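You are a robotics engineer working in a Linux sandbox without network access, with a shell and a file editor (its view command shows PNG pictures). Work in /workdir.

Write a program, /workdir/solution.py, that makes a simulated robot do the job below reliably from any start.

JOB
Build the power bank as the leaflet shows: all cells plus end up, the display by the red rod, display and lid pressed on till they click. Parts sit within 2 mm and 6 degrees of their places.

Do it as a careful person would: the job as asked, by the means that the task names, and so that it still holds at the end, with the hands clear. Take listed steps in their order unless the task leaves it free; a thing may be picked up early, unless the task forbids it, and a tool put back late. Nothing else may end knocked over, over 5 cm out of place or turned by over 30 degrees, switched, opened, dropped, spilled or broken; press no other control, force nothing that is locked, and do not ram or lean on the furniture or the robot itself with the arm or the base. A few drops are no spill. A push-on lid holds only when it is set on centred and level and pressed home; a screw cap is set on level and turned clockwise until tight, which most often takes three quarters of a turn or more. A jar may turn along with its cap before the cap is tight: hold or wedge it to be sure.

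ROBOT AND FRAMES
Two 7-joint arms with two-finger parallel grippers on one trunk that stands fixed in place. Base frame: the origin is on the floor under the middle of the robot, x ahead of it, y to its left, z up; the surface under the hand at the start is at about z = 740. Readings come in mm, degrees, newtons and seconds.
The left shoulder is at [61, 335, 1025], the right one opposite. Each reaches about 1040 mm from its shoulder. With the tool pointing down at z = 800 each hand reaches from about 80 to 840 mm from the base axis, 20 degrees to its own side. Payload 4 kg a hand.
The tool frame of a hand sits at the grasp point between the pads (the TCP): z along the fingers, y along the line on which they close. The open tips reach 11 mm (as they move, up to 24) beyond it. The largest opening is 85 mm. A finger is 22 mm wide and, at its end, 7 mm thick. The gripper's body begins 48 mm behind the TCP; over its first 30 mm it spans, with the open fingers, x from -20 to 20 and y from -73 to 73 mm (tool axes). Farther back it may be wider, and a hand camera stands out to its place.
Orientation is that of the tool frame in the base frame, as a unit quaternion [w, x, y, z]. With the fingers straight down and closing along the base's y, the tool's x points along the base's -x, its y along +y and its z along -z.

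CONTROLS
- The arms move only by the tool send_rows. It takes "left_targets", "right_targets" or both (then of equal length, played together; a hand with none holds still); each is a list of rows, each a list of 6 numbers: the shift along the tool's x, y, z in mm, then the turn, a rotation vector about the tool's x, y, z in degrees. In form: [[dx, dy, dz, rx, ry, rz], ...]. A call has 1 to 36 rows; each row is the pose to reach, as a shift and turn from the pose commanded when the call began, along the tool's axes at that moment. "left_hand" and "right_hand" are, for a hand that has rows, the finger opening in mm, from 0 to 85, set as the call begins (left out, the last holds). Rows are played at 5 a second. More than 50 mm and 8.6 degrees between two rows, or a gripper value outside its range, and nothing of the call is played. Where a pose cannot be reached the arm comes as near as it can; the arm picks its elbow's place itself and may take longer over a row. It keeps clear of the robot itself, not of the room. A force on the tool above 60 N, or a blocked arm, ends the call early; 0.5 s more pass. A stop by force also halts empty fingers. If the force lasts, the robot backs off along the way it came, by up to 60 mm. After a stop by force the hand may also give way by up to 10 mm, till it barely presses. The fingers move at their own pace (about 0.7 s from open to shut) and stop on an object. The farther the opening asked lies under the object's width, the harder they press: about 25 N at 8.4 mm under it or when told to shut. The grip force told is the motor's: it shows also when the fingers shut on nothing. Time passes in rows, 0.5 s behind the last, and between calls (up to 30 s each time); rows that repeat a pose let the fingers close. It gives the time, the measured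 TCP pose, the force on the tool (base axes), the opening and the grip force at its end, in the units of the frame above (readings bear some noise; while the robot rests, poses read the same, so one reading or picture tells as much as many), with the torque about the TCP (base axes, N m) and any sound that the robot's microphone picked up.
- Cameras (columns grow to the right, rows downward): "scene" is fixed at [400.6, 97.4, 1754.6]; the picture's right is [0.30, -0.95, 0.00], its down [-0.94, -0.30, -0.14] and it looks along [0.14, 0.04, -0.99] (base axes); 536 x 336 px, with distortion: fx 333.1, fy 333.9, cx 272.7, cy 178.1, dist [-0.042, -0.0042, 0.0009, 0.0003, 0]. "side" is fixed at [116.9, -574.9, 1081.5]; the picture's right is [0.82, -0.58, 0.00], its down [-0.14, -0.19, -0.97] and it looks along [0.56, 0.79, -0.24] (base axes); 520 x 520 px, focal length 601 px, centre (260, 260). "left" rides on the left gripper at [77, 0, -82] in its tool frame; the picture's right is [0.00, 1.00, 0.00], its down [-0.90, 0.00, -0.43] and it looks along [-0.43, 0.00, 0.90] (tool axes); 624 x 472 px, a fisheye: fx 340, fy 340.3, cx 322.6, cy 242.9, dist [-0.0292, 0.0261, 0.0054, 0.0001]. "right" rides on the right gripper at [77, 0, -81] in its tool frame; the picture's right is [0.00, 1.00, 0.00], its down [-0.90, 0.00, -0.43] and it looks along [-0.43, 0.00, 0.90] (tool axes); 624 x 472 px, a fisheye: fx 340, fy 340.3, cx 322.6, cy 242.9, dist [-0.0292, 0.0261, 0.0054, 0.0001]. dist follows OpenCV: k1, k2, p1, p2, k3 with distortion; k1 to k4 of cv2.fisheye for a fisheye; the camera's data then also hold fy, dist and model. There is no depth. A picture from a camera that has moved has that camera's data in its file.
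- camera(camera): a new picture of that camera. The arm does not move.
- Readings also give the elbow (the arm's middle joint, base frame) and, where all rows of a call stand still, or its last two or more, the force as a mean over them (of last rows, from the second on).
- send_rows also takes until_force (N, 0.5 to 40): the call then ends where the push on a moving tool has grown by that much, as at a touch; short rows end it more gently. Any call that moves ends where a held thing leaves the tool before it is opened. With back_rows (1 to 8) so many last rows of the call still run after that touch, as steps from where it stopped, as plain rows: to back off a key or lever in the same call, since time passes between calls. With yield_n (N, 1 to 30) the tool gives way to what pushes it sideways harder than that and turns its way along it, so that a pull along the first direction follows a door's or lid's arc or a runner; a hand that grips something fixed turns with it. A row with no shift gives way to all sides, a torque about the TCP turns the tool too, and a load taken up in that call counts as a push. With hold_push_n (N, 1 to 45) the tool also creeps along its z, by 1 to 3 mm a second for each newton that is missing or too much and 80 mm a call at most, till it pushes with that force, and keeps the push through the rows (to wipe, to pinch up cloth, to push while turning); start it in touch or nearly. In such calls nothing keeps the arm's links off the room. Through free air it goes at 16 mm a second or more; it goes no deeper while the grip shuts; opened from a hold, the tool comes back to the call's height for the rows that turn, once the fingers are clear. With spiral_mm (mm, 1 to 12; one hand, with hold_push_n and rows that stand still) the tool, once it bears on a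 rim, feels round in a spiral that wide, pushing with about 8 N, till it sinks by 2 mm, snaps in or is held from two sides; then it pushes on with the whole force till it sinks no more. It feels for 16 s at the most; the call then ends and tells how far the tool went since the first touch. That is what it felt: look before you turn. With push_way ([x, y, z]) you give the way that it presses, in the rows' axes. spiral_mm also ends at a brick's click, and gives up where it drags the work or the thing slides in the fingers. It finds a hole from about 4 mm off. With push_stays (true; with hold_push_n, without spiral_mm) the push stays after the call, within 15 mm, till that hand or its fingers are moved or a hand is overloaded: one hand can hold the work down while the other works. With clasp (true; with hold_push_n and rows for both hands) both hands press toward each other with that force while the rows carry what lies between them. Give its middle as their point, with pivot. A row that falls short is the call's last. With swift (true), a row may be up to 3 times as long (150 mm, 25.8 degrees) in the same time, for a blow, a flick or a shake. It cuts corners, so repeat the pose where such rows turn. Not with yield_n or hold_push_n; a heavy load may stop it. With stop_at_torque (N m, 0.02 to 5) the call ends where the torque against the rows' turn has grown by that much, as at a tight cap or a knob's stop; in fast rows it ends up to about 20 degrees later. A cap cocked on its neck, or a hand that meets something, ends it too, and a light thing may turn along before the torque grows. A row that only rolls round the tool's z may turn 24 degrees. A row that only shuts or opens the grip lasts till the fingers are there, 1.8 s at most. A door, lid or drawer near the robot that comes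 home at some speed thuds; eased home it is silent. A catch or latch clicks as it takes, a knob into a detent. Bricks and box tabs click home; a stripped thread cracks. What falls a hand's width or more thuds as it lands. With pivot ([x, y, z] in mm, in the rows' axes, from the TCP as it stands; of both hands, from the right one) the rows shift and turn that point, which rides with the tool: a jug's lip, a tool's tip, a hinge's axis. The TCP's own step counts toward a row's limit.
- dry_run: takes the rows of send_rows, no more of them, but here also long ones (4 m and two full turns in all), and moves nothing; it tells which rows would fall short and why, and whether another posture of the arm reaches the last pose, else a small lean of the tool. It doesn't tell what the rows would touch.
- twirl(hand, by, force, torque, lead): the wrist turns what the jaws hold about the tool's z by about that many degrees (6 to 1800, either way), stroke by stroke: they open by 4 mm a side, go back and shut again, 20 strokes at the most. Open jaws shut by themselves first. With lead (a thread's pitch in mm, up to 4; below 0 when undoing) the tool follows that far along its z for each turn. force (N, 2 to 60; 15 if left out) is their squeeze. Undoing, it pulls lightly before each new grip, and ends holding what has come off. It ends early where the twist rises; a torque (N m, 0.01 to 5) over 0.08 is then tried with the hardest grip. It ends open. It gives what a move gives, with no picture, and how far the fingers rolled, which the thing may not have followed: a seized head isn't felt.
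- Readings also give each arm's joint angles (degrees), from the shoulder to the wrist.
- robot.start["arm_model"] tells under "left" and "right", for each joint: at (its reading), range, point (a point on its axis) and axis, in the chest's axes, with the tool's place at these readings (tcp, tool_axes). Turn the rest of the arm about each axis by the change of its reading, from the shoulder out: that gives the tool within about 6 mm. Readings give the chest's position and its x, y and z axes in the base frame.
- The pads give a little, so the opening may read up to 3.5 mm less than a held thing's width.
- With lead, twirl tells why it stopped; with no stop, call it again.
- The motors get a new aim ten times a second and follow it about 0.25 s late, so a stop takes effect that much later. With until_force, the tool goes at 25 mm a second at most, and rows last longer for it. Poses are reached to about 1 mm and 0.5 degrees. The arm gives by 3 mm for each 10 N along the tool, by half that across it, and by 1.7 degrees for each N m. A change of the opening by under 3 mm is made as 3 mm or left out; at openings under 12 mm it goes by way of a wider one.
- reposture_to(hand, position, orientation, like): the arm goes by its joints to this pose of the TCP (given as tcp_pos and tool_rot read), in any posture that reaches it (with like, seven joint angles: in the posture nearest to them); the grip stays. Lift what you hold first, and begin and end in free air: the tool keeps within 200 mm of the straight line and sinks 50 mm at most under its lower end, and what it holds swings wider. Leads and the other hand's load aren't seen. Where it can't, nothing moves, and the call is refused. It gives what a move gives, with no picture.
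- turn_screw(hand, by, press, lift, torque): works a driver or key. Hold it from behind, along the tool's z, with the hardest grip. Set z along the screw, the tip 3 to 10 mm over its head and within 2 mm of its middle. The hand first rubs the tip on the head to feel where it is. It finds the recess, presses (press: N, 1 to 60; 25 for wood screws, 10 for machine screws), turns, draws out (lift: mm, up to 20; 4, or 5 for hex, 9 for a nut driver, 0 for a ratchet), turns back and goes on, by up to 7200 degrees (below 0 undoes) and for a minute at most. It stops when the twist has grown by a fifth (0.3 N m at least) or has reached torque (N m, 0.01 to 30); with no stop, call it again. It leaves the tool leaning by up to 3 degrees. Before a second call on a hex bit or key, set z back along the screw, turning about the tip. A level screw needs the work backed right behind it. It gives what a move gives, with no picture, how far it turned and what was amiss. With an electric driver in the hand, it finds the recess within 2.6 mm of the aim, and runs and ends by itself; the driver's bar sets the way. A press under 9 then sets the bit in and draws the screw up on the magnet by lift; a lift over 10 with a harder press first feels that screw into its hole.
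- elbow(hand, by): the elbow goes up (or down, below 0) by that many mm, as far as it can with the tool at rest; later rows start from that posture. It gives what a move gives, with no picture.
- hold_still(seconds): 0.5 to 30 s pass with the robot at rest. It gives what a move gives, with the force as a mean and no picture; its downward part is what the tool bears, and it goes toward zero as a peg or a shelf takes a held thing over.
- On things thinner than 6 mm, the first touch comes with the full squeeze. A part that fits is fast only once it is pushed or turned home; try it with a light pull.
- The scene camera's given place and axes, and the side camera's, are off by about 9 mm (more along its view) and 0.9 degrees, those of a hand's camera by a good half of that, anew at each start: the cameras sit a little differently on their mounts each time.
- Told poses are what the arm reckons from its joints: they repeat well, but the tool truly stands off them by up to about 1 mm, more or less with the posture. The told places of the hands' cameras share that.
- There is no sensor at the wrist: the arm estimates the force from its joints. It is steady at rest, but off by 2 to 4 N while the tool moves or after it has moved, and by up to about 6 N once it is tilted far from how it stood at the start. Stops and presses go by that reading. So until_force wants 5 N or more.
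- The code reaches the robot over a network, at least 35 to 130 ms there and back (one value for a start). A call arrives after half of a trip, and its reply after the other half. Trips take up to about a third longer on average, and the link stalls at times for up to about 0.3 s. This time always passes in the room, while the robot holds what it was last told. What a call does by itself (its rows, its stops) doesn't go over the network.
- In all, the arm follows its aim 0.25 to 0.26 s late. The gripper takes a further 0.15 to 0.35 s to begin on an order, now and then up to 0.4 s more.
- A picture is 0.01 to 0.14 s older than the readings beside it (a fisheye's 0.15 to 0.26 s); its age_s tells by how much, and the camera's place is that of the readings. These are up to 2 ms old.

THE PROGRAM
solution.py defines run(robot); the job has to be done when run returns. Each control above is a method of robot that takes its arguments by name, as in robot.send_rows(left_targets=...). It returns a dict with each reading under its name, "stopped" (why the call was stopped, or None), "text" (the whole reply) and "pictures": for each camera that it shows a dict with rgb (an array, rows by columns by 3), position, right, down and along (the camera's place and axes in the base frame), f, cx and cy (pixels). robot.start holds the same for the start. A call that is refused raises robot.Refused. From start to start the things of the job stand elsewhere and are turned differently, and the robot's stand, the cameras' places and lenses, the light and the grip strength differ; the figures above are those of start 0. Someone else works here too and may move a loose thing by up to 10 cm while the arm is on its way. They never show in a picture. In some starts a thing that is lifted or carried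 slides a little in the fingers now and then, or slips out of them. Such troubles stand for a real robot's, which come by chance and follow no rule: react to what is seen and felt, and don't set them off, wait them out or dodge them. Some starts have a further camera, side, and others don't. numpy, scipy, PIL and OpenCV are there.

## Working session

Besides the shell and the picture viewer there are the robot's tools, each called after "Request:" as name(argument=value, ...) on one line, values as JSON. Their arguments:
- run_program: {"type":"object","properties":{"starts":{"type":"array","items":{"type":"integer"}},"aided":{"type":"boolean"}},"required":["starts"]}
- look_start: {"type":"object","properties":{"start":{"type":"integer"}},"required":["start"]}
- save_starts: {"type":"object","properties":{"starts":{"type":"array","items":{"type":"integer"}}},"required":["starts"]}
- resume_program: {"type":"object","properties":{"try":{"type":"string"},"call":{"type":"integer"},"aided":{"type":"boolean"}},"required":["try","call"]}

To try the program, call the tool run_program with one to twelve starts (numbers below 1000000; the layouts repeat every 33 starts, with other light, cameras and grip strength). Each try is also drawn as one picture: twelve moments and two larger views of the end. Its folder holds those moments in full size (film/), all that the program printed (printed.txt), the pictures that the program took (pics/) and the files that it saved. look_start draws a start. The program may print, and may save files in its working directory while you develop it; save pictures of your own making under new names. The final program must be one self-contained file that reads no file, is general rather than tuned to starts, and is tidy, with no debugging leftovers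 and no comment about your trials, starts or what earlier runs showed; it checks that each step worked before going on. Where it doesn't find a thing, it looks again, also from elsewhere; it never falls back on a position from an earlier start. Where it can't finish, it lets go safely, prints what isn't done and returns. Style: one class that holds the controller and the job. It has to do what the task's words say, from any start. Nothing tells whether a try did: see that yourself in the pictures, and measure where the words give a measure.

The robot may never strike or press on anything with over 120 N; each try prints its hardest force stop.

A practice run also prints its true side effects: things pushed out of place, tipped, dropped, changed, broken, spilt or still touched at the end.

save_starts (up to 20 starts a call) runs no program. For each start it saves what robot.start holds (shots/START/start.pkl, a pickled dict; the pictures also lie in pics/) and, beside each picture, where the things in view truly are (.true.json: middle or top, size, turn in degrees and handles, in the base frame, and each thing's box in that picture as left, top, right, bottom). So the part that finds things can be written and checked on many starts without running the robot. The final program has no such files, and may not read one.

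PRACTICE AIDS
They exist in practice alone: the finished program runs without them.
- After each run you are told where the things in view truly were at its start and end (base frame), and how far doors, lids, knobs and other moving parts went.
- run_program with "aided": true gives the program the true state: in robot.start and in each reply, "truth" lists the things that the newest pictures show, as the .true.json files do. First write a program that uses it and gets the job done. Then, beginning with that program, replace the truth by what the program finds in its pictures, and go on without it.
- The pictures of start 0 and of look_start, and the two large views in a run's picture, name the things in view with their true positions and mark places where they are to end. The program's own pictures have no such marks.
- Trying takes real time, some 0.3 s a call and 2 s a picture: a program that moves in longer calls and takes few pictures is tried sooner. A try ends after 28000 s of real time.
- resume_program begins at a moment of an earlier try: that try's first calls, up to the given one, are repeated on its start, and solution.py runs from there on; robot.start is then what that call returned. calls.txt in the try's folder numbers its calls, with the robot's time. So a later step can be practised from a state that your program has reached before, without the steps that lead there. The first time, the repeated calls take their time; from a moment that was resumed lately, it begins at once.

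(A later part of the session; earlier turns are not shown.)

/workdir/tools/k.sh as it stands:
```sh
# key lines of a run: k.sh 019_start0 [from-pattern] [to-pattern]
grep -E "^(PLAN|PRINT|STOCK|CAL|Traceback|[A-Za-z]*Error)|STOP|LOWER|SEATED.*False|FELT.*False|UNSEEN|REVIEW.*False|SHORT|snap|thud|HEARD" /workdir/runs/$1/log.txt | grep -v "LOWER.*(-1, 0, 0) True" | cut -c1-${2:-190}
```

Request:
run_program(starts=[8,32,1,29], aided=true)

```text
start 8: the program ran to its end; ended at 1009 s after 555 calls; force stops 0; side effects: none; picture: runs/027_start8/film.png
truly, at the start (base frame, mm): green spring board middle [680.0, -85.0, 755.0], turned -90.0 degrees; tall grey cell holder middle [600.0, 421.0, 755.0], turned 118.0 degrees; purple cell middle [527.0, 15.0, 778.0], turned 160.0 degrees; purple cell middle [510.0, -85.0, 778.0], turned -90.0 degrees; purple cell middle [546.0, -208.0, 778.0], turned -8.0 degrees; purple cell middle [565.0, -30.0, 778.0], turned -90.0 degrees; purple cell middle [565.0, -85.0, 778.0], turned -90.0 degrees; purple cell middle [565.0, -140.0, 778.0], turned -90.0 degrees; white cell holder middle [729.0, 411.0, 752.0], turned -52.0 degrees; blue control board middle [789.0, -191.0, 752.0], turned 156.0 degrees; orange button middle [630.0, 82.0, 751.0], turned -175.0 degrees; aluminium sleeve middle [408.0, 410.0, 754.0], turned 92.0 degrees; charge display middle [733.0, -115.0, 750.0], turned -90.0 degrees; black port lid middle [517.0, 345.0, 750.0], turned -90.0 degrees; black end cap middle [570.0, 130.0, 795.0], turned -90.0 degrees; green job board middle [625.0, 130.0, 759.0], turned -90.0 degrees
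truly, at the end (base frame, mm): green spring board middle [570.0, 131.0, 763.0], turned -90.0 degrees; tall grey cell holder middle [571.0, 131.0, 771.0], turned 90.0 degrees; purple cell middle [571.0, 100.0, 798.0], turned -125.0 degrees; purple cell middle [571.0, 120.0, 798.0], turned 60.0 degrees; purple cell middle [571.0, 79.0, 798.0], turned 141.0 degrees; purple cell middle [571.0, 182.0, 798.0], turned 60.0 degrees; purple cell middle [571.0, 162.0, 798.0], turned 60.0 degrees; purple cell middle [571.0, 141.0, 798.0], turned 60.0 degrees; white cell holder middle [571.0, 131.0, 827.0], turned -90.0 degrees; blue control board middle [571.0, 131.0, 839.0], turned -90.0 degrees; orange button middle [630.0, 82.0, 751.0], turned -175.0 degrees; aluminium sleeve middle [408.0, 410.0, 754.0], turned 92.0 degrees; charge display middle [571.0, 89.0, 842.0], turned -91.0 degrees; black port lid middle [517.0, 345.0, 750.0], turned -90.0 degrees; white usb lead middle [487.0, 603.0, 742.0]; white wide usb plug middle [466.0, 698.0, 744.0], turned 0.0 degrees

start 32: the program ran to its end; ended at 875 s after 513 calls; force stops 0; side effects: none; picture: runs/027_start32/film.png
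truly, at the start (base frame, mm): green spring board middle [680.0, 15.0, 755.0], turned -90.0 degrees; tall grey cell holder middle [737.0, 436.0, 755.0], turned -101.0 degrees; purple cell middle [416.0, 104.0, 749.0], turned 89.0 degrees; purple cell middle [429.0, -48.0, 772.0], turned -107.0 degrees; purple cell middle [510.0, -40.0, 778.0], turned -90.0 degrees; purple cell middle [565.0, 70.0, 778.0], turned -90.0 degrees; purple cell middle [565.0, 15.0, 778.0], turned -90.0 degrees; purple cell middle [565.0, -40.0, 778.0], turned -90.0 degrees; white cell holder middle [641.0, 317.0, 752.0], turned -71.0 degrees; blue control board middle [670.0, 144.0, 753.0], turned -156.0 degrees; orange button middle [718.0, -121.0, 746.0], turned 4.0 degrees; aluminium sleeve middle [679.0, 548.0, 790.0], turned -176.0 degrees; charge display middle [733.0, -15.0, 750.0], turned -90.0 degrees; black port lid middle [465.0, 528.0, 751.0], turned -48.0 degrees; black end cap middle [570.0, 230.0, 795.0], turned -90.0 degrees; green job board middle [625.0, 230.0, 759.0], turned -90.0 degrees
truly, at the end (base frame, mm): green spring board middle [570.0, 230.0, 763.0], turned -90.0 degrees; tall grey cell holder middle [570.0, 230.0, 771.0], turned 90.0 degrees; purple cell middle [569.0, 179.0, 798.0], turned -79.0 degrees; purple cell middle [569.0, 240.0, 798.0], turned 43.0 degrees; purple cell middle [569.0, 199.0, 798.0], turned 60.0 degrees; purple cell middle [569.0, 283.0, 798.0], turned 60.0 degrees; purple cell middle [569.0, 261.0, 798.0], turned 60.0 degrees; purple cell middle [569.0, 220.0, 798.0], turned 60.0 degrees; white cell holder middle [570.0, 230.0, 827.0], turned 90.0 degrees; blue control board middle [570.0, 230.0, 839.0], turned -90.0 degrees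; orange button middle [725.0, -118.0, 746.0], turned -6.0 degrees; aluminium sleeve middle [679.0, 548.0, 790.0], turned -176.0 degrees; charge display middle [570.0, 188.0, 842.0], turned -89.0 degrees; black port lid middle [465.0, 528.0, 751.0], turned -48.0 degrees; black end cap middle [570.0, 231.0, 795.0], turned -90.0 degrees; white usb lead middle [487.0, 703.0, 742.0]

start 1: the program ran to its end; ended at 1346 s after 871 calls; force stops 0; side effects: none; picture: runs/027_start1/film.png
truly, at the start (base frame, mm): green spring board middle [680.0, -85.0, 755.0], turned -90.0 degrees; tall grey cell holder middle [654.0, 309.0, 755.0], turned -79.0 degrees; purple cell middle [478.0, -34.0, 778.0], turned 93.0 degrees; purple cell middle [485.0, -79.0, 778.0], turned 47.0 degrees; purple cell middle [532.0, -243.0, 749.0], turned 1.0 degrees; purple cell middle [565.0, -30.0, 778.0], turned -90.0 degrees; purple cell middle [565.0, -85.0, 778.0], turned -90.0 degrees; purple cell middle [565.0, -140.0, 778.0], turned -90.0 degrees; white cell holder middle [580.0, 345.0, 752.0], turned -90.0 degrees; blue control board middle [671.0, 162.0, 753.0], turned 5.0 degrees; orange button middle [703.0, 90.0, 751.0], turned 136.0 degrees; aluminium sleeve middle [710.0, 345.0, 790.0], turned -90.0 degrees; charge display middle [770.0, -139.0, 750.0], turned 42.0 degrees; black port lid middle [476.0, 350.0, 750.0], turned 140.0 degrees; black end cap middle [570.0, 130.0, 795.0], turned -90.0 degrees; green job board middle [625.0, 130.0, 759.0], turned -90.0 degrees
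truly, at the end (base frame, mm): green spring board middle [573.0, 129.0, 767.0], turned -90.0 degrees; tall grey cell holder middle [575.0, 129.0, 774.0], turned -90.0 degrees; purple cell middle [583.0, 119.0, 800.0], turned -120.0 degrees; purple cell middle [583.0, 98.0, 800.0], turned -162.0 degrees; purple cell middle [583.0, 78.0, 800.0], turned -79.0 degrees; purple cell middle [583.0, 181.0, 800.0], turned 59.0 degrees; purple cell middle [583.0, 139.0, 800.0], turned 61.0 degrees; purple cell middle [583.0, 160.0, 800.0], turned 60.0 degrees; white cell holder middle [590.0, 130.0, 828.0], turned -90.0 degrees; blue control board middle [593.0, 130.0, 840.0], turned -90.0 degrees; orange button middle [611.0, 27.0, 752.0], turned 50.0 degrees; aluminium sleeve middle [670.0, 131.0, 790.0], turned -90.0 degrees; charge display middle [594.0, 88.0, 842.0], turned -91.0 degrees; black port lid middle [476.0, 350.0, 750.0], turned 140.0 degrees; white usb lead middle [487.0, 603.0, 742.0]; white wide usb plug middle [466.0, 697.0, 744.0], turned 0.0 degrees

start 29: the program ran to its end; ended at 970 s after 525 calls; force stops 0; side effects: none; picture: runs/027_start29/film.png
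truly, at the start (base frame, mm): green spring board middle [730.0, -35.0, 755.0], turned -90.0 degrees; tall grey cell holder middle [702.0, 309.0, 755.0], turned 88.0 degrees; purple cell middle [472.0, 112.0, 749.0], turned 84.0 degrees; purple cell middle [533.0, -18.0, 778.0], turned -121.0 degrees; purple cell middle [476.0, -91.0, 772.0], turned -117.0 degrees; purple cell middle [615.0, 20.0, 778.0], turned -90.0 degrees; purple cell middle [601.0, -58.0, 778.0], turned -5.0 degrees; purple cell middle [615.0, -90.0, 778.0], turned -90.0 degrees; white cell holder middle [630.0, 395.0, 752.0], turned -90.0 degrees; blue control board middle [674.0, 95.0, 753.0], turned -79.0 degrees; orange button middle [765.0, 116.0, 751.0], turned 45.0 degrees; aluminium sleeve middle [791.0, 460.0, 790.0], turned 29.0 degrees; charge display middle [738.0, -133.0, 750.0], turned 85.0 degrees; black port lid middle [534.0, 443.0, 750.0], turned -50.0 degrees; black end cap middle [620.0, 180.0, 795.0], turned -90.0 degrees; green job board middle [675.0, 180.0, 759.0], turned -90.0 degrees
truly, at the end (base frame, mm): green spring board middle [620.0, 180.0, 763.0], turned -90.0 degrees; tall grey cell holder middle [620.0, 180.0, 771.0], turned -90.0 degrees; purple cell middle [620.0, 127.0, 798.0], turned 123.0 degrees; purple cell middle [620.0, 190.0, 798.0], turned 29.0 degrees; purple cell middle [621.0, 148.0, 798.0], turned 33.0 degrees; purple cell middle [620.0, 169.0, 798.0], turned 60.0 degrees; purple cell middle [621.0, 232.0, 798.0], turned 145.0 degrees; purple cell middle [620.0, 211.0, 798.0], turned 60.0 degrees; white cell holder middle [620.0, 180.0, 827.0], turned -90.0 degrees; blue control board middle [620.0, 180.0, 839.0], turned -90.0 degrees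; orange button middle [620.0, 168.0, 844.0], turned -147.0 degrees; aluminium sleeve middle [620.0, 180.0, 801.0], turned 90.0 degrees; charge display middle [620.0, 138.0, 842.0], turned 90.0 degrees; black port lid middle [620.0, 180.0, 843.0], turned -90.0 degrees; white usb lead middle [537.0, 653.0, 742.0]; black end cap middle [620.0, 180.0, 795.0], turned -90.0 degrees
```

```bash
cd /workdir; for r in 8 32 1 29; do echo == $r; bash tools/k.sh 027_start$r 150 | grep -vE "^PLAN [0-9] (cell|spring|grey|white).*direct|^CAL|^  mv .* 8 STOP" | head -42; done
```

```text
== 8
STOCK 49s
  mv l call 105 t 202 [-113.16  -10.25  135.14 -169.46] e [112.96  25.04 -12.57]  STOP stopped in row 8 (left hand): the held thing left the tool; the
PRINT Setback: the grey holder slipped out of the fingers
STOCK 33s
  mv l call 354 t 651 [-253.33  140.19  134.44 -145.55] e [252.82 174.05 -13.49]  STOP stopped in row 4 (left hand): the held thing left the tool; the
PRINT Setback: the white holder slipped out of the fingers
STOCK 25s
PLAN 9 control board call 412 ('control board', 'right', (0, 0, -30, 0), 0, 'cost 4.1', 'direct') 0s
PLAN 10 display call 441 ('display', 'right', (0, 0, 0, 0), 0, 'cost 0.0', 'direct') 0s
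  mv r call 465 t 856 [  41.89    0.53  114.49 -179.92] e [  0.11   0.53 -28.97] 13 STOP  F [0.3, -1.8, 3.0] o 0.0  load None
  mv r call 466 t 859 [ 41.59   0.13 113.29 179.92] e [  0.41   0.13 -27.77] 17 STOP  F [0.5, -0.8, 2.5] o 0.0 snap load None
PLAN 11 button call 467 None 1s
PRINT Setback: there is no way to take the button
STOCK 11s
PLAN 11 button call 495 None 1s
PRINT Setback: there is no way to take the button
STOCK 11s
PLAN 11 button call 523 None 1s
PRINT Setback: there is no way to take the button
STOCK 11s
PLAN 11 button call 551 None 1s
PRINT Setback: there is no way to take the button
PRINT Not fitted: button
PRINT Not fitted: sleeve
PRINT Not fitted: lid
== 32
STOCK 48s
  mv l call 111 t 218 [  -0.02    0.13   35.07 -179.39] e [-0.28  0.18 -1.89] 6 STOP  F [0.1, 1.1, 0.4] o 23.9  load [-0.19  0.04  6.25  0.54 -0.03 -0
  SEATED cell False
  mv l call 228 t 417 [  10.18   -0.98   75.27 -179.71] e [-0.07 -0.03 -1.93] 6 STOP  F [0.9, 0.1, 1.6] o 17.9  load [10.54 -0.66  9.22  0.29 -0.15  0
PLAN 7 cell call 267 ('cell', 'left', (0, 0, -60, 0), 0, 'cost 16.7', ('detour', array([-180. ,  -72. ,  -10.5,    0. ,    0. ,    0. ]))) 1s
PLAN 7 cell call 270 ('cell', 'right', (0, 0, -45, 0), 0, 'cost 16.7', ('detour', array([-180. ,  -72. ,  -10.5,    0. ,    0. ,    0. ]))) 1s
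  mv l call 344 t 615 [  24.48    0.02   93.27 -179.71] e [ 0.26  0.17 -2.29] 6 STOP  F [-0.7, 0.4, 2.4] o 23.9  load [ 0.14 -0.08 64.82  0.06  0.07 -
PLAN 9 control board call 355 ('control board', 'left', (0, 0, 0, 0), 0, 'cost 0.0', 'direct') 0s
PLAN 10 display call 384 ('display', 'right', (0, 0, -15, 0), 0, 'cost 1.5', 'direct') 0s
  mv r call 409 t 723 [ 41.97   0.6  114.61 179.95] e [  1.49   2.01 -28.99] 13 STOP  F [-2.7, 2.5, 0.9] o 0.0  load None
  mv r call 410 t 728 [ 41.57   0.7  113.51 179.88] e [  1.83   2.06 -27.87] 17 STOP  F [-0.5, 0.4, 1.8] o 0.0 snap load None
PLAN 11 button call 411 ('button', 'right', (0, 0, -15, 0), 0, 'cost 1.0', 'direct') 0s
PRINT Setback: the fingers missed the button
PLAN 11 button call 424 ('button', 'right', (0, 0, -15, 0), 0, 'cost 1.0', 'direct') 0s
PRINT Setback: the fingers missed the button
PLAN 11 button call 437 ('button', 'right', (0, 0, -15, 0), 0, 'cost 1.0', 'direct') 0s
  HAND button [0. 0. 0. 0. 0. 0.] UNSEEN
PLAN 11 button call 452 ('button', 'right', (0, 0, -15, 0), 0, 'cost 1.0', 'direct') 0s
  HAND button [0. 0. 0. 0. 0. 0.] UNSEEN
PLAN 11 button call 467 ('button', 'right', (0, 0, -15, 0), 0, 'cost 1.0', 'direct') 0s
SHORT clock: 823.2
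  mv r call 478 t 825 [369.   151.04  16.71 159.03] e [-12.85   6.44  -7.48]  STOP stopped (right hand): the held thing left the tool; the commanded p
PRINT Setback: the right arm fell short
PLAN 11 button call 481 ('button', 'right', (0, 0, -15, 0), 0, 'cost 1.0', 'direct') 0s
STOCK 0s
  REVIEW button False [347.35 150.17 -16.5    0.     0.    -0.  ] sc 0.54 st 0.02
PLAN 11 button call 484 ('button', 'right', (0, 0, -15, 0), 0, 'cost 1.0', 'direct') 0s
  HAND button [0. 0. 0. 0. 0. 0.] UNSEEN
PLAN 11 button call 499 ('button', 'right', (0, 0, -15, 0), 0, 'cost 1.0', 'direct') 0s
PRINT Setback: the fingers missed the button
PRINT Not fitted: button
PRINT Not fitted: sleeve
PRINT Not fitted: lid
== 1
STOCK 47s
PLAN 1 grey holder call 90 ('sleeve', 'left', (0, 0, 0, 0), 0, 'cost 8.5', ('detour', array([-260. ,  135. ,  -10.5,   45. ,    0. ,    0. ]))) 7s
STOCK 1s
  REVIEW sleeve False [-215.38  139.65  -11.08    0.01    0.14    0.38] sc 0.44 st 0.04
PLAN 1 grey holder call 94 ('sleeve', 'left', (0, 0, 0, 0), 0, 'cost 7.0', ('detour', array([-260. ,  135. ,  -10.5,   45. ,    0. ,    0. ]))) 4s
  mv l call 130 t 250 [-178.34   83.84   33.32   11.55] e [0.92 0.02 0.06]  STOP stopped in row 3 (left hand): the held thing left the tool; the comma
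PRINT Setback: the grey holder slipped out of the fingers
STOCK 28s
PLAN 7 cell call 333 ('cell', 'left', (0, 0, -60, 0), 0, 'cost 16.7', ('detour', array([-180. ,  100. ,  -10.5,    0. ,    0. ,    0. ]))) 1s
  HAND cell [ 0. -0. -0.  0. -0.  0.] UNSEEN
  mv l call 374 t 678 [  52.22    0.08   75.42 -179.73] e [ 0.37 -0.2  -2.3 ] 6 STOP  F [0.3, -1.9, 3.1] o 18.0  load [52.25 -0.26  9.04  0.27 -0.05 -
PLAN 9 control board call 413 ('control board', 'left', (0, 0, 0, 180), 0, 'cost 0.0', 'direct') 0s
PLAN 10 display call 441 ('display', 'right', (0, 0, -15, 180), 0, 'cost 8.5', ('detour', array([  0. , 100. , -10.5,  90. ,   0. ,   0. ]))) 0s
PLAN 10 display call 464 ('display', 'left', (0, 0, 0, 180), 0, 'cost 0.5', 'direct') 0s
  mv l call 489 t 882 [ 43.12   0.96 114.42  -0.05] e [  1.12  -0.96 -28.91] 13 STOP  F [-0.9, -0.8, 2.7] o 0.0  load None
  mv l call 490 t 885 [ 42.62   0.66 113.52  -0.05] e [  0.62  -0.66 -28.01] 17 STOP  F [2.1, -0.1, 3.3] o 0.0 snap load None
PLAN 11 button call 491 ('button', 'left', (0, 0, 0, 0), 0, 'cost 0.0', 'direct') 0s
  mv l call 509 t 918 [ 13.22  -0.09 108.12 179.95] e [ 0.1   0.01 -1.96] 6 STOP  F [1.6, 0.2, 2.3] o 12.1  load [11.92 -0.18 81.22 -0.05  0.13 -0.16]
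PLAN 12 sleeve call 515 ('sleeve', 'left', (0, 0, 0, 0), 0, 'cost 0.0', 'direct') 0s
  mv l call 533 t 951 [   0.82   -0.62  182.22 -179.89] e [ -1.19   0.05 -90.73] 6 STOP  F [0.2, 0.3, 1.2] o 28.8  load [ 1.15 -0.24 89.14 -0.1   0.21
  LOWER sleeve (-1, 0, 0) False
  mv l call 544 t 963 [   0.02   -0.82  182.72 -179.73] e [ -0.51  -0.4  -80.42] 6 STOP  F [-0.2, -0.4, 0.3] o 28.8  load [ 0.99 -1.22 79.04  0.12 -0.
  LOWER sleeve (1, 0, 0) False
  mv l call 555 t 974 [   0.82    0.88  182.52 -179.73] e [ -0.78  -0.14 -80.56] 6 STOP  F [0.8, -0.8, 2.1] o 28.8  load [ 1.35  0.71 79.24 -0.09 -0.0
  LOWER sleeve (-1, 1.2, 0) False
  mv l call 566 t 986 [  -1.68    1.08  182.52 -179.24] e [ -0.54   0.13 -80.59] 6 STOP  F [1.0, -0.4, 2.7] o 28.8  load [-1.18  0.91 79.28  0.39  0.0
  LOWER sleeve (-1, -1.2, 0) False
  mv l call 577 t 998 [  -0.18    0.48  182.62 -179.97] e [ -0.5   -0.53 -80.17] 6 STOP  F [0.7, 0.3, 0.7] o 28.8  load [ 0.47  0.15 78.8  -0.09 -0.05
  LOWER sleeve (1, 0, 1.2) False
  mv l call 588 t 1010 [  -0.18   -1.42  182.72 -179.73] e [ -0.71  -0.21 -80.56] 6 STOP  F [1.7, -0.1, 1.1] o 28.8  load [ 0.78 -1.15 79.14  0.17 -0.
  LOWER sleeve (1, 0, -1.2) False
PRINT Setback: the sleeve does not go into its seat
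PLAN 12 sleeve call 603 ('sleeve', 'left', (0, 0, 0, 0), 0, 'cost 0.0', 'direct') 0s
  mv l call 621 t 1056 [   0.12    1.18  166.72 -179.41] e [ -0.66   0.02 -80.7 ] 6 STOP  F [-0.1, -2.7, 0.9] o 28.8  load [-0.18  1.41 79.4   0.21  0
  LOWER sleeve (-1, 0, 0) False
  mv l call 632 t 1068 [ -0.68  -0.32 167.02 179.95] e [ -0.3   -0.73 -80.25] 6 STOP  F [0.3, -0.1, 2.4] o 28.8  load [-0.32 -0.67 78.9  -0.14 -0.05 -
  LOWER sleeve (1, 0, 0) False
  mv l call 643 t 1080 [   1.62    0.98  166.62 -179.49] e [ -1.19  -0.16 -80.52] 6 STOP  F [0.4, -0.9, 0.9] o 28.8  load [ 1.55  0.78 79.23  0.14  0.
  LOWER sleeve (-1, 1.2, 0) False
  mv l call 654 t 1092 [  -0.78    1.08  166.62 -179.57] e [ -1.55  -0.   -80.57] 6 STOP  F [0.3, 0.3, 1.5] o 28.8  load [-0.78  0.94 79.26  0.05  0.1
  LOWER sleeve (-1, -1.2, 0) False
  mv l call 665 t 1104 [  -0.08    0.18  166.72 -179.73] e [ -1.27  -0.89 -80.04] 6 STOP  F [0.8, -0.6, 1.5] o 28.8  load [ 0.11  0.03 78.67  0.17  0.
== 29
STOCK 47s
PLAN 7 cell call 267 ('cell', 'left', (1, 3, -60, 0), 0, 'cost 22.5', ('detour', array([ -90. ,  100. ,  -10.5, -135. ,    0. ,    0. ]))) 2s
PLAN 7 cell call 270 ('cell', 'right', (0, 0, -45, 0), 0, 'cost 16.7', ('detour', array([-90. , 100. , -10.5, -45. ,   0. ,   0. ]))) 2s
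PLAN 9 control board call 355 ('control board', 'right', (0, 11, -30, 0), 0, 'cost 6.2', 'direct') 0s
  FELT control board False
PLAN 10 display call 384 ('display', 'right', (0, 0, 0, 0), 0, 'cost 7.5', ('detour', array([ 90. , -72. , -10.5, -45. ,   0. ,   0. ]))) 1s
PLAN 10 display call 407 ('display', 'left', (0, 0, 0, 180), 0, 'cost 0.5', 'direct') 0s
PLAN 10 display call 411 ('display', 'left', (0, 0, 0, 0), 0, 'cost 0.0', 'direct') 0s
  mv l call 437 t 816 [ 42.47   0.63 114.1    0.11] e [  0.47  -0.63 -28.58] 13 STOP  F [-1.6, 1.1, 2.6] o 0.0  load None
  mv l call 438 t 820 [ 41.87   0.33 113.1    0.11] e [ -0.13  -0.33 -27.58] 17 STOP  F [-1.6, 1.0, 3.4] o 0.0 snap load None
PLAN 11 button call 439 ('button', 'left', (0, 0, -15, 0), 0, 'cost 1.0', 'direct') 0s
PLAN 12 sleeve call 464 ('sleeve', 'left', (0, 0, -15, 0), 0, 'cost 1.0', 'direct') 0s
  mv l call 482 t 884 [  5.47  -0.34 163.8  179.95] e [ 20.01   0.17 -72.53] 6 STOP  F [-0.7, 0.3, -0.5] o 28.9  load [-0.55 -0.23 73.77 -0.11 -0.06 -
PLAN 13 lid call 496 ('lid', 'left', (0, 0, 0, 0), 0, 'cost 0.0', 'direct') 0s
  mv l call 522 t 961 [ -7.24   0.64 116.3   -0.05] e [ -0.24  -0.64 -29.08] 13 STOP  F [-1.7, 1.4, 2.6] o 0.0  load None
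  mv l call 523 t 965 [ -7.04   0.84 115.4   -0.05] e [ -0.04  -0.84 -28.18] 17 STOP  F [-1.6, 0.8, 1.9] o 0.0 snap load None
```

```bash
cd /workdir; awk '/^PLAN 1 grey holder/,/^PLAN 2/' runs/027_start8/log.txt | grep -vE "^  view|fit" | cut -c1-260 | sed -n '1,26p'; echo; awk '/^PLAN 12 sleeve call 515/,/LOWER/' runs/027_start1/log.txt | cut -c1-170
```

```text
PLAN 1 grey holder call 90 ('grey holder', 'left', (0, 0, 0, 0), 0, 'cost 0.5', 'direct') 0s
  mv r call 91 t 180 [ 549.31 -240.04  242.39   90.  ] e [1.1  1.18 0.4 ]    F [-0.4, 1.6, -0.6] o 0.0  load None
  REVIEW grey holder True [-290.88   29.7   -10.69   27.63    0.11    0.06] sc 0.85 st 0.02
  mv l call 95 t 187 [-291.15   30.1   130.74 -152.43] e [ 0.12  0.51 -0.49]    F [-1.5, 0.6, 1.2] o 38.1  load None
  mv l call 96 t 192 [-290.95   29.4    41.24 -152.43] e [ 0.26 -0.21  0.47] 9   F [2.0, -0.6, 0.7] o 38.1  load None
  mv l call 99 t 194 [-291.45   30.     18.94 -152.43] e [ 0.43  0.56 -0.48] 9   F [-0.9, 1.2, 2.1] o 38.1  load None
  mv l call 100 t 196 [-291.45   30.     18.94 -152.43] e [ 0.43  0.56 -0.48]    F [-1.2, 1.1, 1.9] o 24.0  load None
  mv l call 101 t 197 [-291.45   30.     18.94 -152.43] e [ 0.43  0.56 -0.48]    F [-1.1, 1.2, 2.0] o 24.0  load None
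  HAND grey holder [-0.16  0.02  0.18  0.08 -0.08  0.04] 
  mv l call 104 t 200 [-291.45   30.4    34.34 -152.43] e [ 0.25  0.91 -0.88]    F [-0.5, 0.6, -0.9] o 24.0  load [-291.25   30.49    4.89   27.6     0.02    0.03]
  mv l call 105 t 202 [-113.16  -10.25  135.14 -169.46] e [112.96  25.04 -12.57]  STOP stopped in row 8 (left hand): the held thing left the tool; the commanded pose is now the measured one F [1.6, 0.1, 0.2] o 0.0 thud load None
PRINT Setback: the grey holder slipped out of the fingers
  mv l call 106 t 203 [-112.96  -10.15  134.94 -169.46] e [-0.22  0.06  0.2 ]    F [1.4, 0.2, 0.5] o 9.9  load None
  mv l call 108 t 206 [-113.16  -10.75  185.14 -169.55] e [ 0.07 -0.39 -0.  ]    F [1.4, 0.5, -0.8] o 9.9  load None
      T grey holder [-189.66    6.67   -1.46] 198.0 0
STOCK 33s
    grey holder True [-189.75    7.16  -10.91   18.22   -0.12    0.07] sc 0.85 st 0.01 m 1.49
    lid True [-215.01  -53.41  -11.51    0.06    0.01    0.16] sc 0.76 st 0.01 m 1.42
    white holder True [-280.73  158.78  -10.84   38.21    0.03    0.34] sc 0.75 st 0.01 m 1.39
    cell True [338.14 -23.89 -10.91   0.    -0.06  -0.19] sc 0.70 st 0.02 m 1.34
    cell True [270.2   -4.94 -10.83  -0.    -0.06  -0.06] sc 0.64 st 0.01 m 1.34
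    cell True [115.15 -42.54 -10.73  -0.    -0.06   0.29] sc 0.68 st 0.03 m 1.32
    cell True [160.16  -5.01 -10.81  -0.     0.05  -0.04] sc 0.65 st 0.00 m 1.30
    control board True [ 321.57  218.53  -11.68 -114.33   -4.19    4.3 ] sc 0.76 st 0.00 m 1.28
    button True [ 98.21 265.36 -16.49   0.    -0.    -0.01] sc 0.44 st 0.01 m 1.28
    cell True [215.37 -60.12 -10.79   0.    -0.1   -0.23] sc 0.59 st 0.00 m 1.24

PLAN 12 sleeve call 515 ('sleeve', 'left', (0, 0, 0, 0), 0, 'cost 0.0', 'direct') 0s
  view 102 t 928
    fit sleeve sc 0.56 n 603 pose [-260.69  135.47  -11.29   45.16    0.11    0.02] d [ 0.19  0.24 -0.79  0.02  0.11  0.2 ]
  REVIEW sleeve True [-260.69  135.47  -11.29   45.16    0.11    0.02] sc 0.56 st 0.04
  mv l call 519 t 930 [-260.84  135.69  130.02 -134.66] e [0.11 0.29 0.22]    F [1.3, 1.0, -0.7] o 43.6  load None
  mv l call 520 t 931 [-260.54  135.79  110.52 -134.81] e [-0.18  0.14  0.57] 9   F [-0.3, 0.1, 0.9] o 43.6  load None
  view 103 t 932
    fit sleeve sc 0.61 n 602 pose [-260.57  135.59  -12.33   45.15    0.17    0.08] d [ 0.18  0.   -1.04  0.06  0.06 -0.01]
  mv l call 523 t 934 [-260.24  135.49   75.72 -134.81] e [-0.18 -0.28 -0.21] 9   F [1.9, -0.3, 0.8] o 43.6  load None
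  mv l call 524 t 940 [-260.44  135.39   75.42 -134.66] e [ 0.04 -0.21  0.09]    F [1.8, 0.0, 0.8] o 28.8  load None
  mv l call 525 t 941 [-260.44  135.39   75.42 -134.66] e [ 0.04 -0.21  0.09]    F [1.9, 0.0, 0.6] o 28.8  load None
  view 104 t 942
    fit sleeve sc 0.61 n 459 pose [-260.45  135.32  -12.03   45.13    0.05   -0.18] d [-0.09 -0.07 -0.73 -0.2   0.05 -0.23]
  HAND sleeve [-0.09 -0.07 -0.73 -0.2   0.05 -0.23] 
  view 105 t 948
      T button [20.92  1.02 86.62] 55.0 69
      T sleeve [  0.03 -57.02 124.62] 0.0 0
    fit sleeve sc 0.35 n 469 pose [  0.22 -56.61  94.16  -0.2    0.51   0.06] d [-0.17  0.11 -0.21  0.15  0.54 -0.1 ]
    fit sleeve sc 0.47 n 492 pose [  0.12 -56.39  88.74  -0.07   0.54   0.16] d [-0.27  0.32 -3.13  0.25  0.57  0.03]
    fit sleeve sc 0.48 n 499 pose [  0.1  -56.46  88.32  -0.13   0.58   0.14] d [-0.29  0.26 -1.05  0.23  0.61 -0.03]
    fit sleeve sc 0.47 n 505 pose [  0.09 -56.5   88.02  -0.17   0.6    0.12] d [-0.3   0.21  1.14  0.21  0.62 -0.07]
    fit sleeve sc 0.48 n 536 pose [  0.25 -56.63  83.98  -0.08   0.13  -0.47] d [-0.14  0.08 -0.39 -0.38  0.16  0.03]
  HAND sleeve [-0.27  0.33 -5.63  0.25  0.57  0.03] 
    fit jig sc 0.82 n 101 pose [ 0.29 -0.27 -0.03  0.02 -0.   -0.  ] d [ 0.29 -0.27 -0.03 -0.   -0.    0.02]
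    fit control board sc 0.71 n 239 pose [ 1.25 -0.52 75.6   0.22 -0.03 -0.06] d [ 0.97 -0.25 -0.07 -0.06 -0.02  0.2 ]
  mv l call 533 t 951 [   0.82   -0.62  182.22 -179.89] e [ -1.19   0.05 -90.73] 6 STOP  F [0.2, 0.3, 1.2] o 28.8  load [ 1.15 -0.24 89.14 -0.1   0.21  0.13]
  view 106 t 952
      T spring board [0.91 2.98 9.62] 0.0 15
      T grey holder [ 0.91  4.98 17.62] 0.0 15
      T cell [10.9  12.   43.62] -30.0 15
      T cell [31.9  12.04 43.62] -72.0 15
      T cell [51.9  12.08 43.62] 12.0 164
      T cell [-51.1   11.88  43.62] 149.0 15
      T cell [-10.1   11.96  43.62] 150.0 15
      T cell [-30.1   11.92  43.62] 150.0 15
      T white holder [ 0.88 18.98 71.62] 0.0 15
      T control board [-0.12 21.98 83.62] 0.0 15
      T button [20.87 24.02 86.62] 36.0 68
      T sleeve [  0.92  -1.02 124.62] 0.0 0
      T display [41.88 23.06 86.62] 0.0 15
      T cap [-0.1  10.98 40.62] 0.0 15
    fit sleeve sc 0.39 n 508 pose [ 1.45 -0.84 88.87  0.1   0.12 -0.05] d [ 0.21 -0.37 -0.37 -0.17 -0.1  -0.24]
    fit sleeve sc 0.37 n 524 pose [ 1.32 -0.59 87.77  0.21  0.26  0.15] d [ 0.08 -0.13  1.03  0.03  0.04 -0.14]
    fit sleeve sc 0.46 n 538 pose [ 1.62 -0.75 82.28  0.37 -0.17 -0.35] d [ 0.39 -0.29 -1.95 -0.47 -0.39  0.03]
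    fit sleeve sc 0.57 n 550 pose [ 1.31 -0.57 79.15  0.23  0.22  0.09] d [ 0.08 -0.11 -2.59 -0.02  0.   -0.11]
    fit sleeve sc 0.57 n 550 pose [ 1.36 -0.61 79.07  0.23  0.19  0.07] d [ 0.12 -0.14 -0.17 -0.05 -0.03 -0.11]
  HAND sleeve [  0.11  -0.12 -10.09  -0.02   0.    -0.11] 
  mv l call 536 t 953 [   0.62    0.48  182.12 -179.57] e [ -1.03   1.12 -83.05] 8 STOP  F [-0.2, -0.7, 1.0] o 28.8  load [ 1.3   1.34 78.96  0.12  0.05  0.43]
  view 107 t 954
    fit sleeve sc 0.59 n 557 pose [ 1.28 -0.01 79.06  0.05 -0.05  0.18] d [ 0.06  0.1  -0.1   0.11 -0.1  -0.07]
    fit sleeve sc 0.59 n 557 pose [ 1.42  0.01 78.85  0.11 -0.23  0.22] d [ 0.2   0.13  2.19  0.15 -0.28 -0.01]
    fit sleeve sc 0.58 n 556 pose [ 1.4   0.14 77.92  0.18 -0.21  0.32] d [ 0.17  0.26  3.76  0.25 -0.26  0.06]
    fit sleeve sc 0.48 n 537 pose [ 1.32  0.1  72.5   0.3   0.14 -0.08] d [ 0.1   0.21  0.84 -0.15  0.09  0.18]
    fit sleeve sc 0.48 n 538 pose [ 1.42 -0.02 71.91  0.24  0.11 -0.18] d [ 0.2   0.1   2.76 -0.25  0.06  0.12]
  HAND sleeve [ 0.06  0.1  -0.1   0.11 -0.1  -0.07] 
  mv l call 539 t 956 [   0.02   -0.82  209.52 -179.57] e [ 0.61 -1.3  -0.08] 15   F [1.2, 0.4, 0.7] o 28.8  load [  0.92  -0.58 106.26   0.05  -0.13   0.14]
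  LOWER sleeve (-1, 0, 0) False
```

```bash
cd /workdir; awk '/^PLAN 11 button/,/^PLAN 12/' runs/027_start1/log.txt | cut -c1-170 | tail -19; echo; awk '/^PLAN 7 cell call 333/,/^PLAN 8/' runs/027_start1/log.txt | grep -E "PLAN|REVIEW|HAND|view|T cell" | cut -c1-150 | head -16; echo; for r in 8 32 1 29; do grep -B3 "FELT" runs/027_start$r/log.txt | grep -E "FELT| 8 (STOP)? +F" | awk '/mv/{gsub(/\[/," ");gsub(/\]/," "); z=$9} /FELT/{printf "%s %.1f | ", $2, z-24.2}'; echo; done
```

```text
    fit button sc 0.31 n 32 pose [ 11.82 -33.41  83.29   0.01  -0.26  -0.13] d [-0.01 -0.05 -0.36  0.02 -0.11  0.  ]
  HAND button [-0.   -0.01 -0.14  0.   -0.02  0.  ] 
    fit jig sc 0.78 n 254 pose [ 0.08 -0.06  0.08 -0.    0.   -0.  ] d [ 0.08 -0.06  0.08 -0.    0.   -0.  ]
    fit control board sc 0.72 n 262 pose [ 0.09 -0.1  75.75 -0.13 -0.04 -0.17] d [ 0.01 -0.04 -0.02 -0.17 -0.04 -0.13]
  mv l call 508 t 916 [ 13.22  -0.39 121.42 179.95] e [ 0.1  -0.29 -0.46]    F [-0.5, -0.4, -0.1] o 12.1  load [11.92 -0.48 94.52 -0.05  0.13 -0.16]
  mv l call 509 t 918 [ 13.22  -0.09 108.12 179.95] e [ 0.1   0.01 -1.96] 6 STOP  F [1.6, 0.2, 2.3] o 12.1  load [11.92 -0.18 81.22 -0.05  0.13 -0.16]
  LOWER button (-1, 0, 0) True
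  mv l call 510 t 920 [ 13.22  -0.09 108.12 179.95] e [-0.  0.  0.]    F [1.8, 0.5, 1.9] o 21.6  load None
  mv l call 512 t 922 [ 12.92  -0.7  158.62 179.95] e [-0.05 -0.6  -0.6 ]    F [0.5, -0.1, -1.1] o 21.6  load None
  mv l call 513 t 924 [ 13.12  -0.5  157.62 179.95] e [-0.24 -0.2   0.6 ]    F [-0.3, 0.5, -0.7] o 85.1  load None
  view 101 t 925
      T button [12.92  0.   87.62] 16.0 0
    fit jig sc 0.92 n 297 pose [ 0.24 -0.14 -0.2  -0.03  0.    0.  ] d [ 0.24 -0.14 -0.2   0.    0.   -0.03]
    fit button sc 0.70 n 61 pose [12.67 -0.16 81.21 -0.03  0.01 -0.  ] d [ 0.43 -0.02  0.71 -0.    0.    0.  ]
    fit button sc 0.73 n 61 pose [11.83 -0.15 82.88 -0.03 -0.02 -0.  ] d [-0.41 -0.   -0.63 -0.01 -0.02 -0.  ]
    fit button sc 0.59 n 61 pose [11.15 -0.11 85.   -0.03 -0.04 -0.  ] d [-1.1   0.03 -1.51 -0.   -0.04 -0.  ]
    fit button sc 0.25 n 61 pose [12.08 -0.28 89.23 -0.03 -0.    0.  ] d [-0.16 -0.13 -0.27  0.   -0.   -0.  ]
  SEATED button True
PLAN 12 sleeve call 515 ('sleeve', 'left', (0, 0, 0, 0), 0, 'cost 0.0', 'direct') 0s

PLAN 7 cell call 333 ('cell', 'left', (0, 0, -60, 0), 0, 'cost 16.7', ('detour', array([-180. ,  100. ,  -10.5,    0. ,    0. ,    0. ]))) 1s
  view 70 t 618
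  REVIEW cell True [ 404.18  -36.83   -7.39    0.51   89.96 -179.93] sc 0.47 st 0.02
  view 71 t 625
  view 72 t 631
  HAND cell [-0.49  0.54 -0.03  0.36  0.29 -0.03] 
  view 73 t 637
      T cell [-180.27  100.64  137.62] 11.0 177
  HAND cell [ 0. -0. -0.  0. -0.  0.] UNSEEN
PLAN 7 cell call 355 ('cell', 'left', (0, 0, 0, 0), 0, 'cost 0.0', 'direct') 0s
  view 74 t 654
      T cell [-182.27   99.64   21.62] 11.0 180
  REVIEW cell True [-182.72  100.06  -10.57   -0.     -0.11    0.29] sc 0.52 st 0.01
  view 75 t 658
  view 76 t 664
  HAND cell [ 0.38  0.2  -0.06  0.39 -0.22  0.  ] 

spring 8.8 | grey 23.7 | cell 73.8 | cell 73.9 | cell 73.9 | cell 74.1 | cell 73.9 | cell 74.1 | white 76.0 | control 89.4 | display 89.4 | 
spring 9.1 | grey 23.8 | cell 73.9 | cell 74.0 | cell 73.9 | cell 73.9 | cell 73.8 | cell 74.1 | white 76.1 | control 89.2 | display 89.2 | 
spring 9.4 | grey 23.8 | cell 74.0 | cell 73.8 | cell 74.0 | cell 73.9 | cell 74.1 | cell 74.0 | white 76.0 | control 89.1 | display 89.1 | 
spring 10.0 | grey 23.5 | cell 73.8 | cell 73.8 | cell 73.8 | cell 73.9 | cell 73.8 | cell 73.8 | white 76.2 | control 90.8 | display 90.8 | sleeve 87.6 | lid 87.6 | 
```

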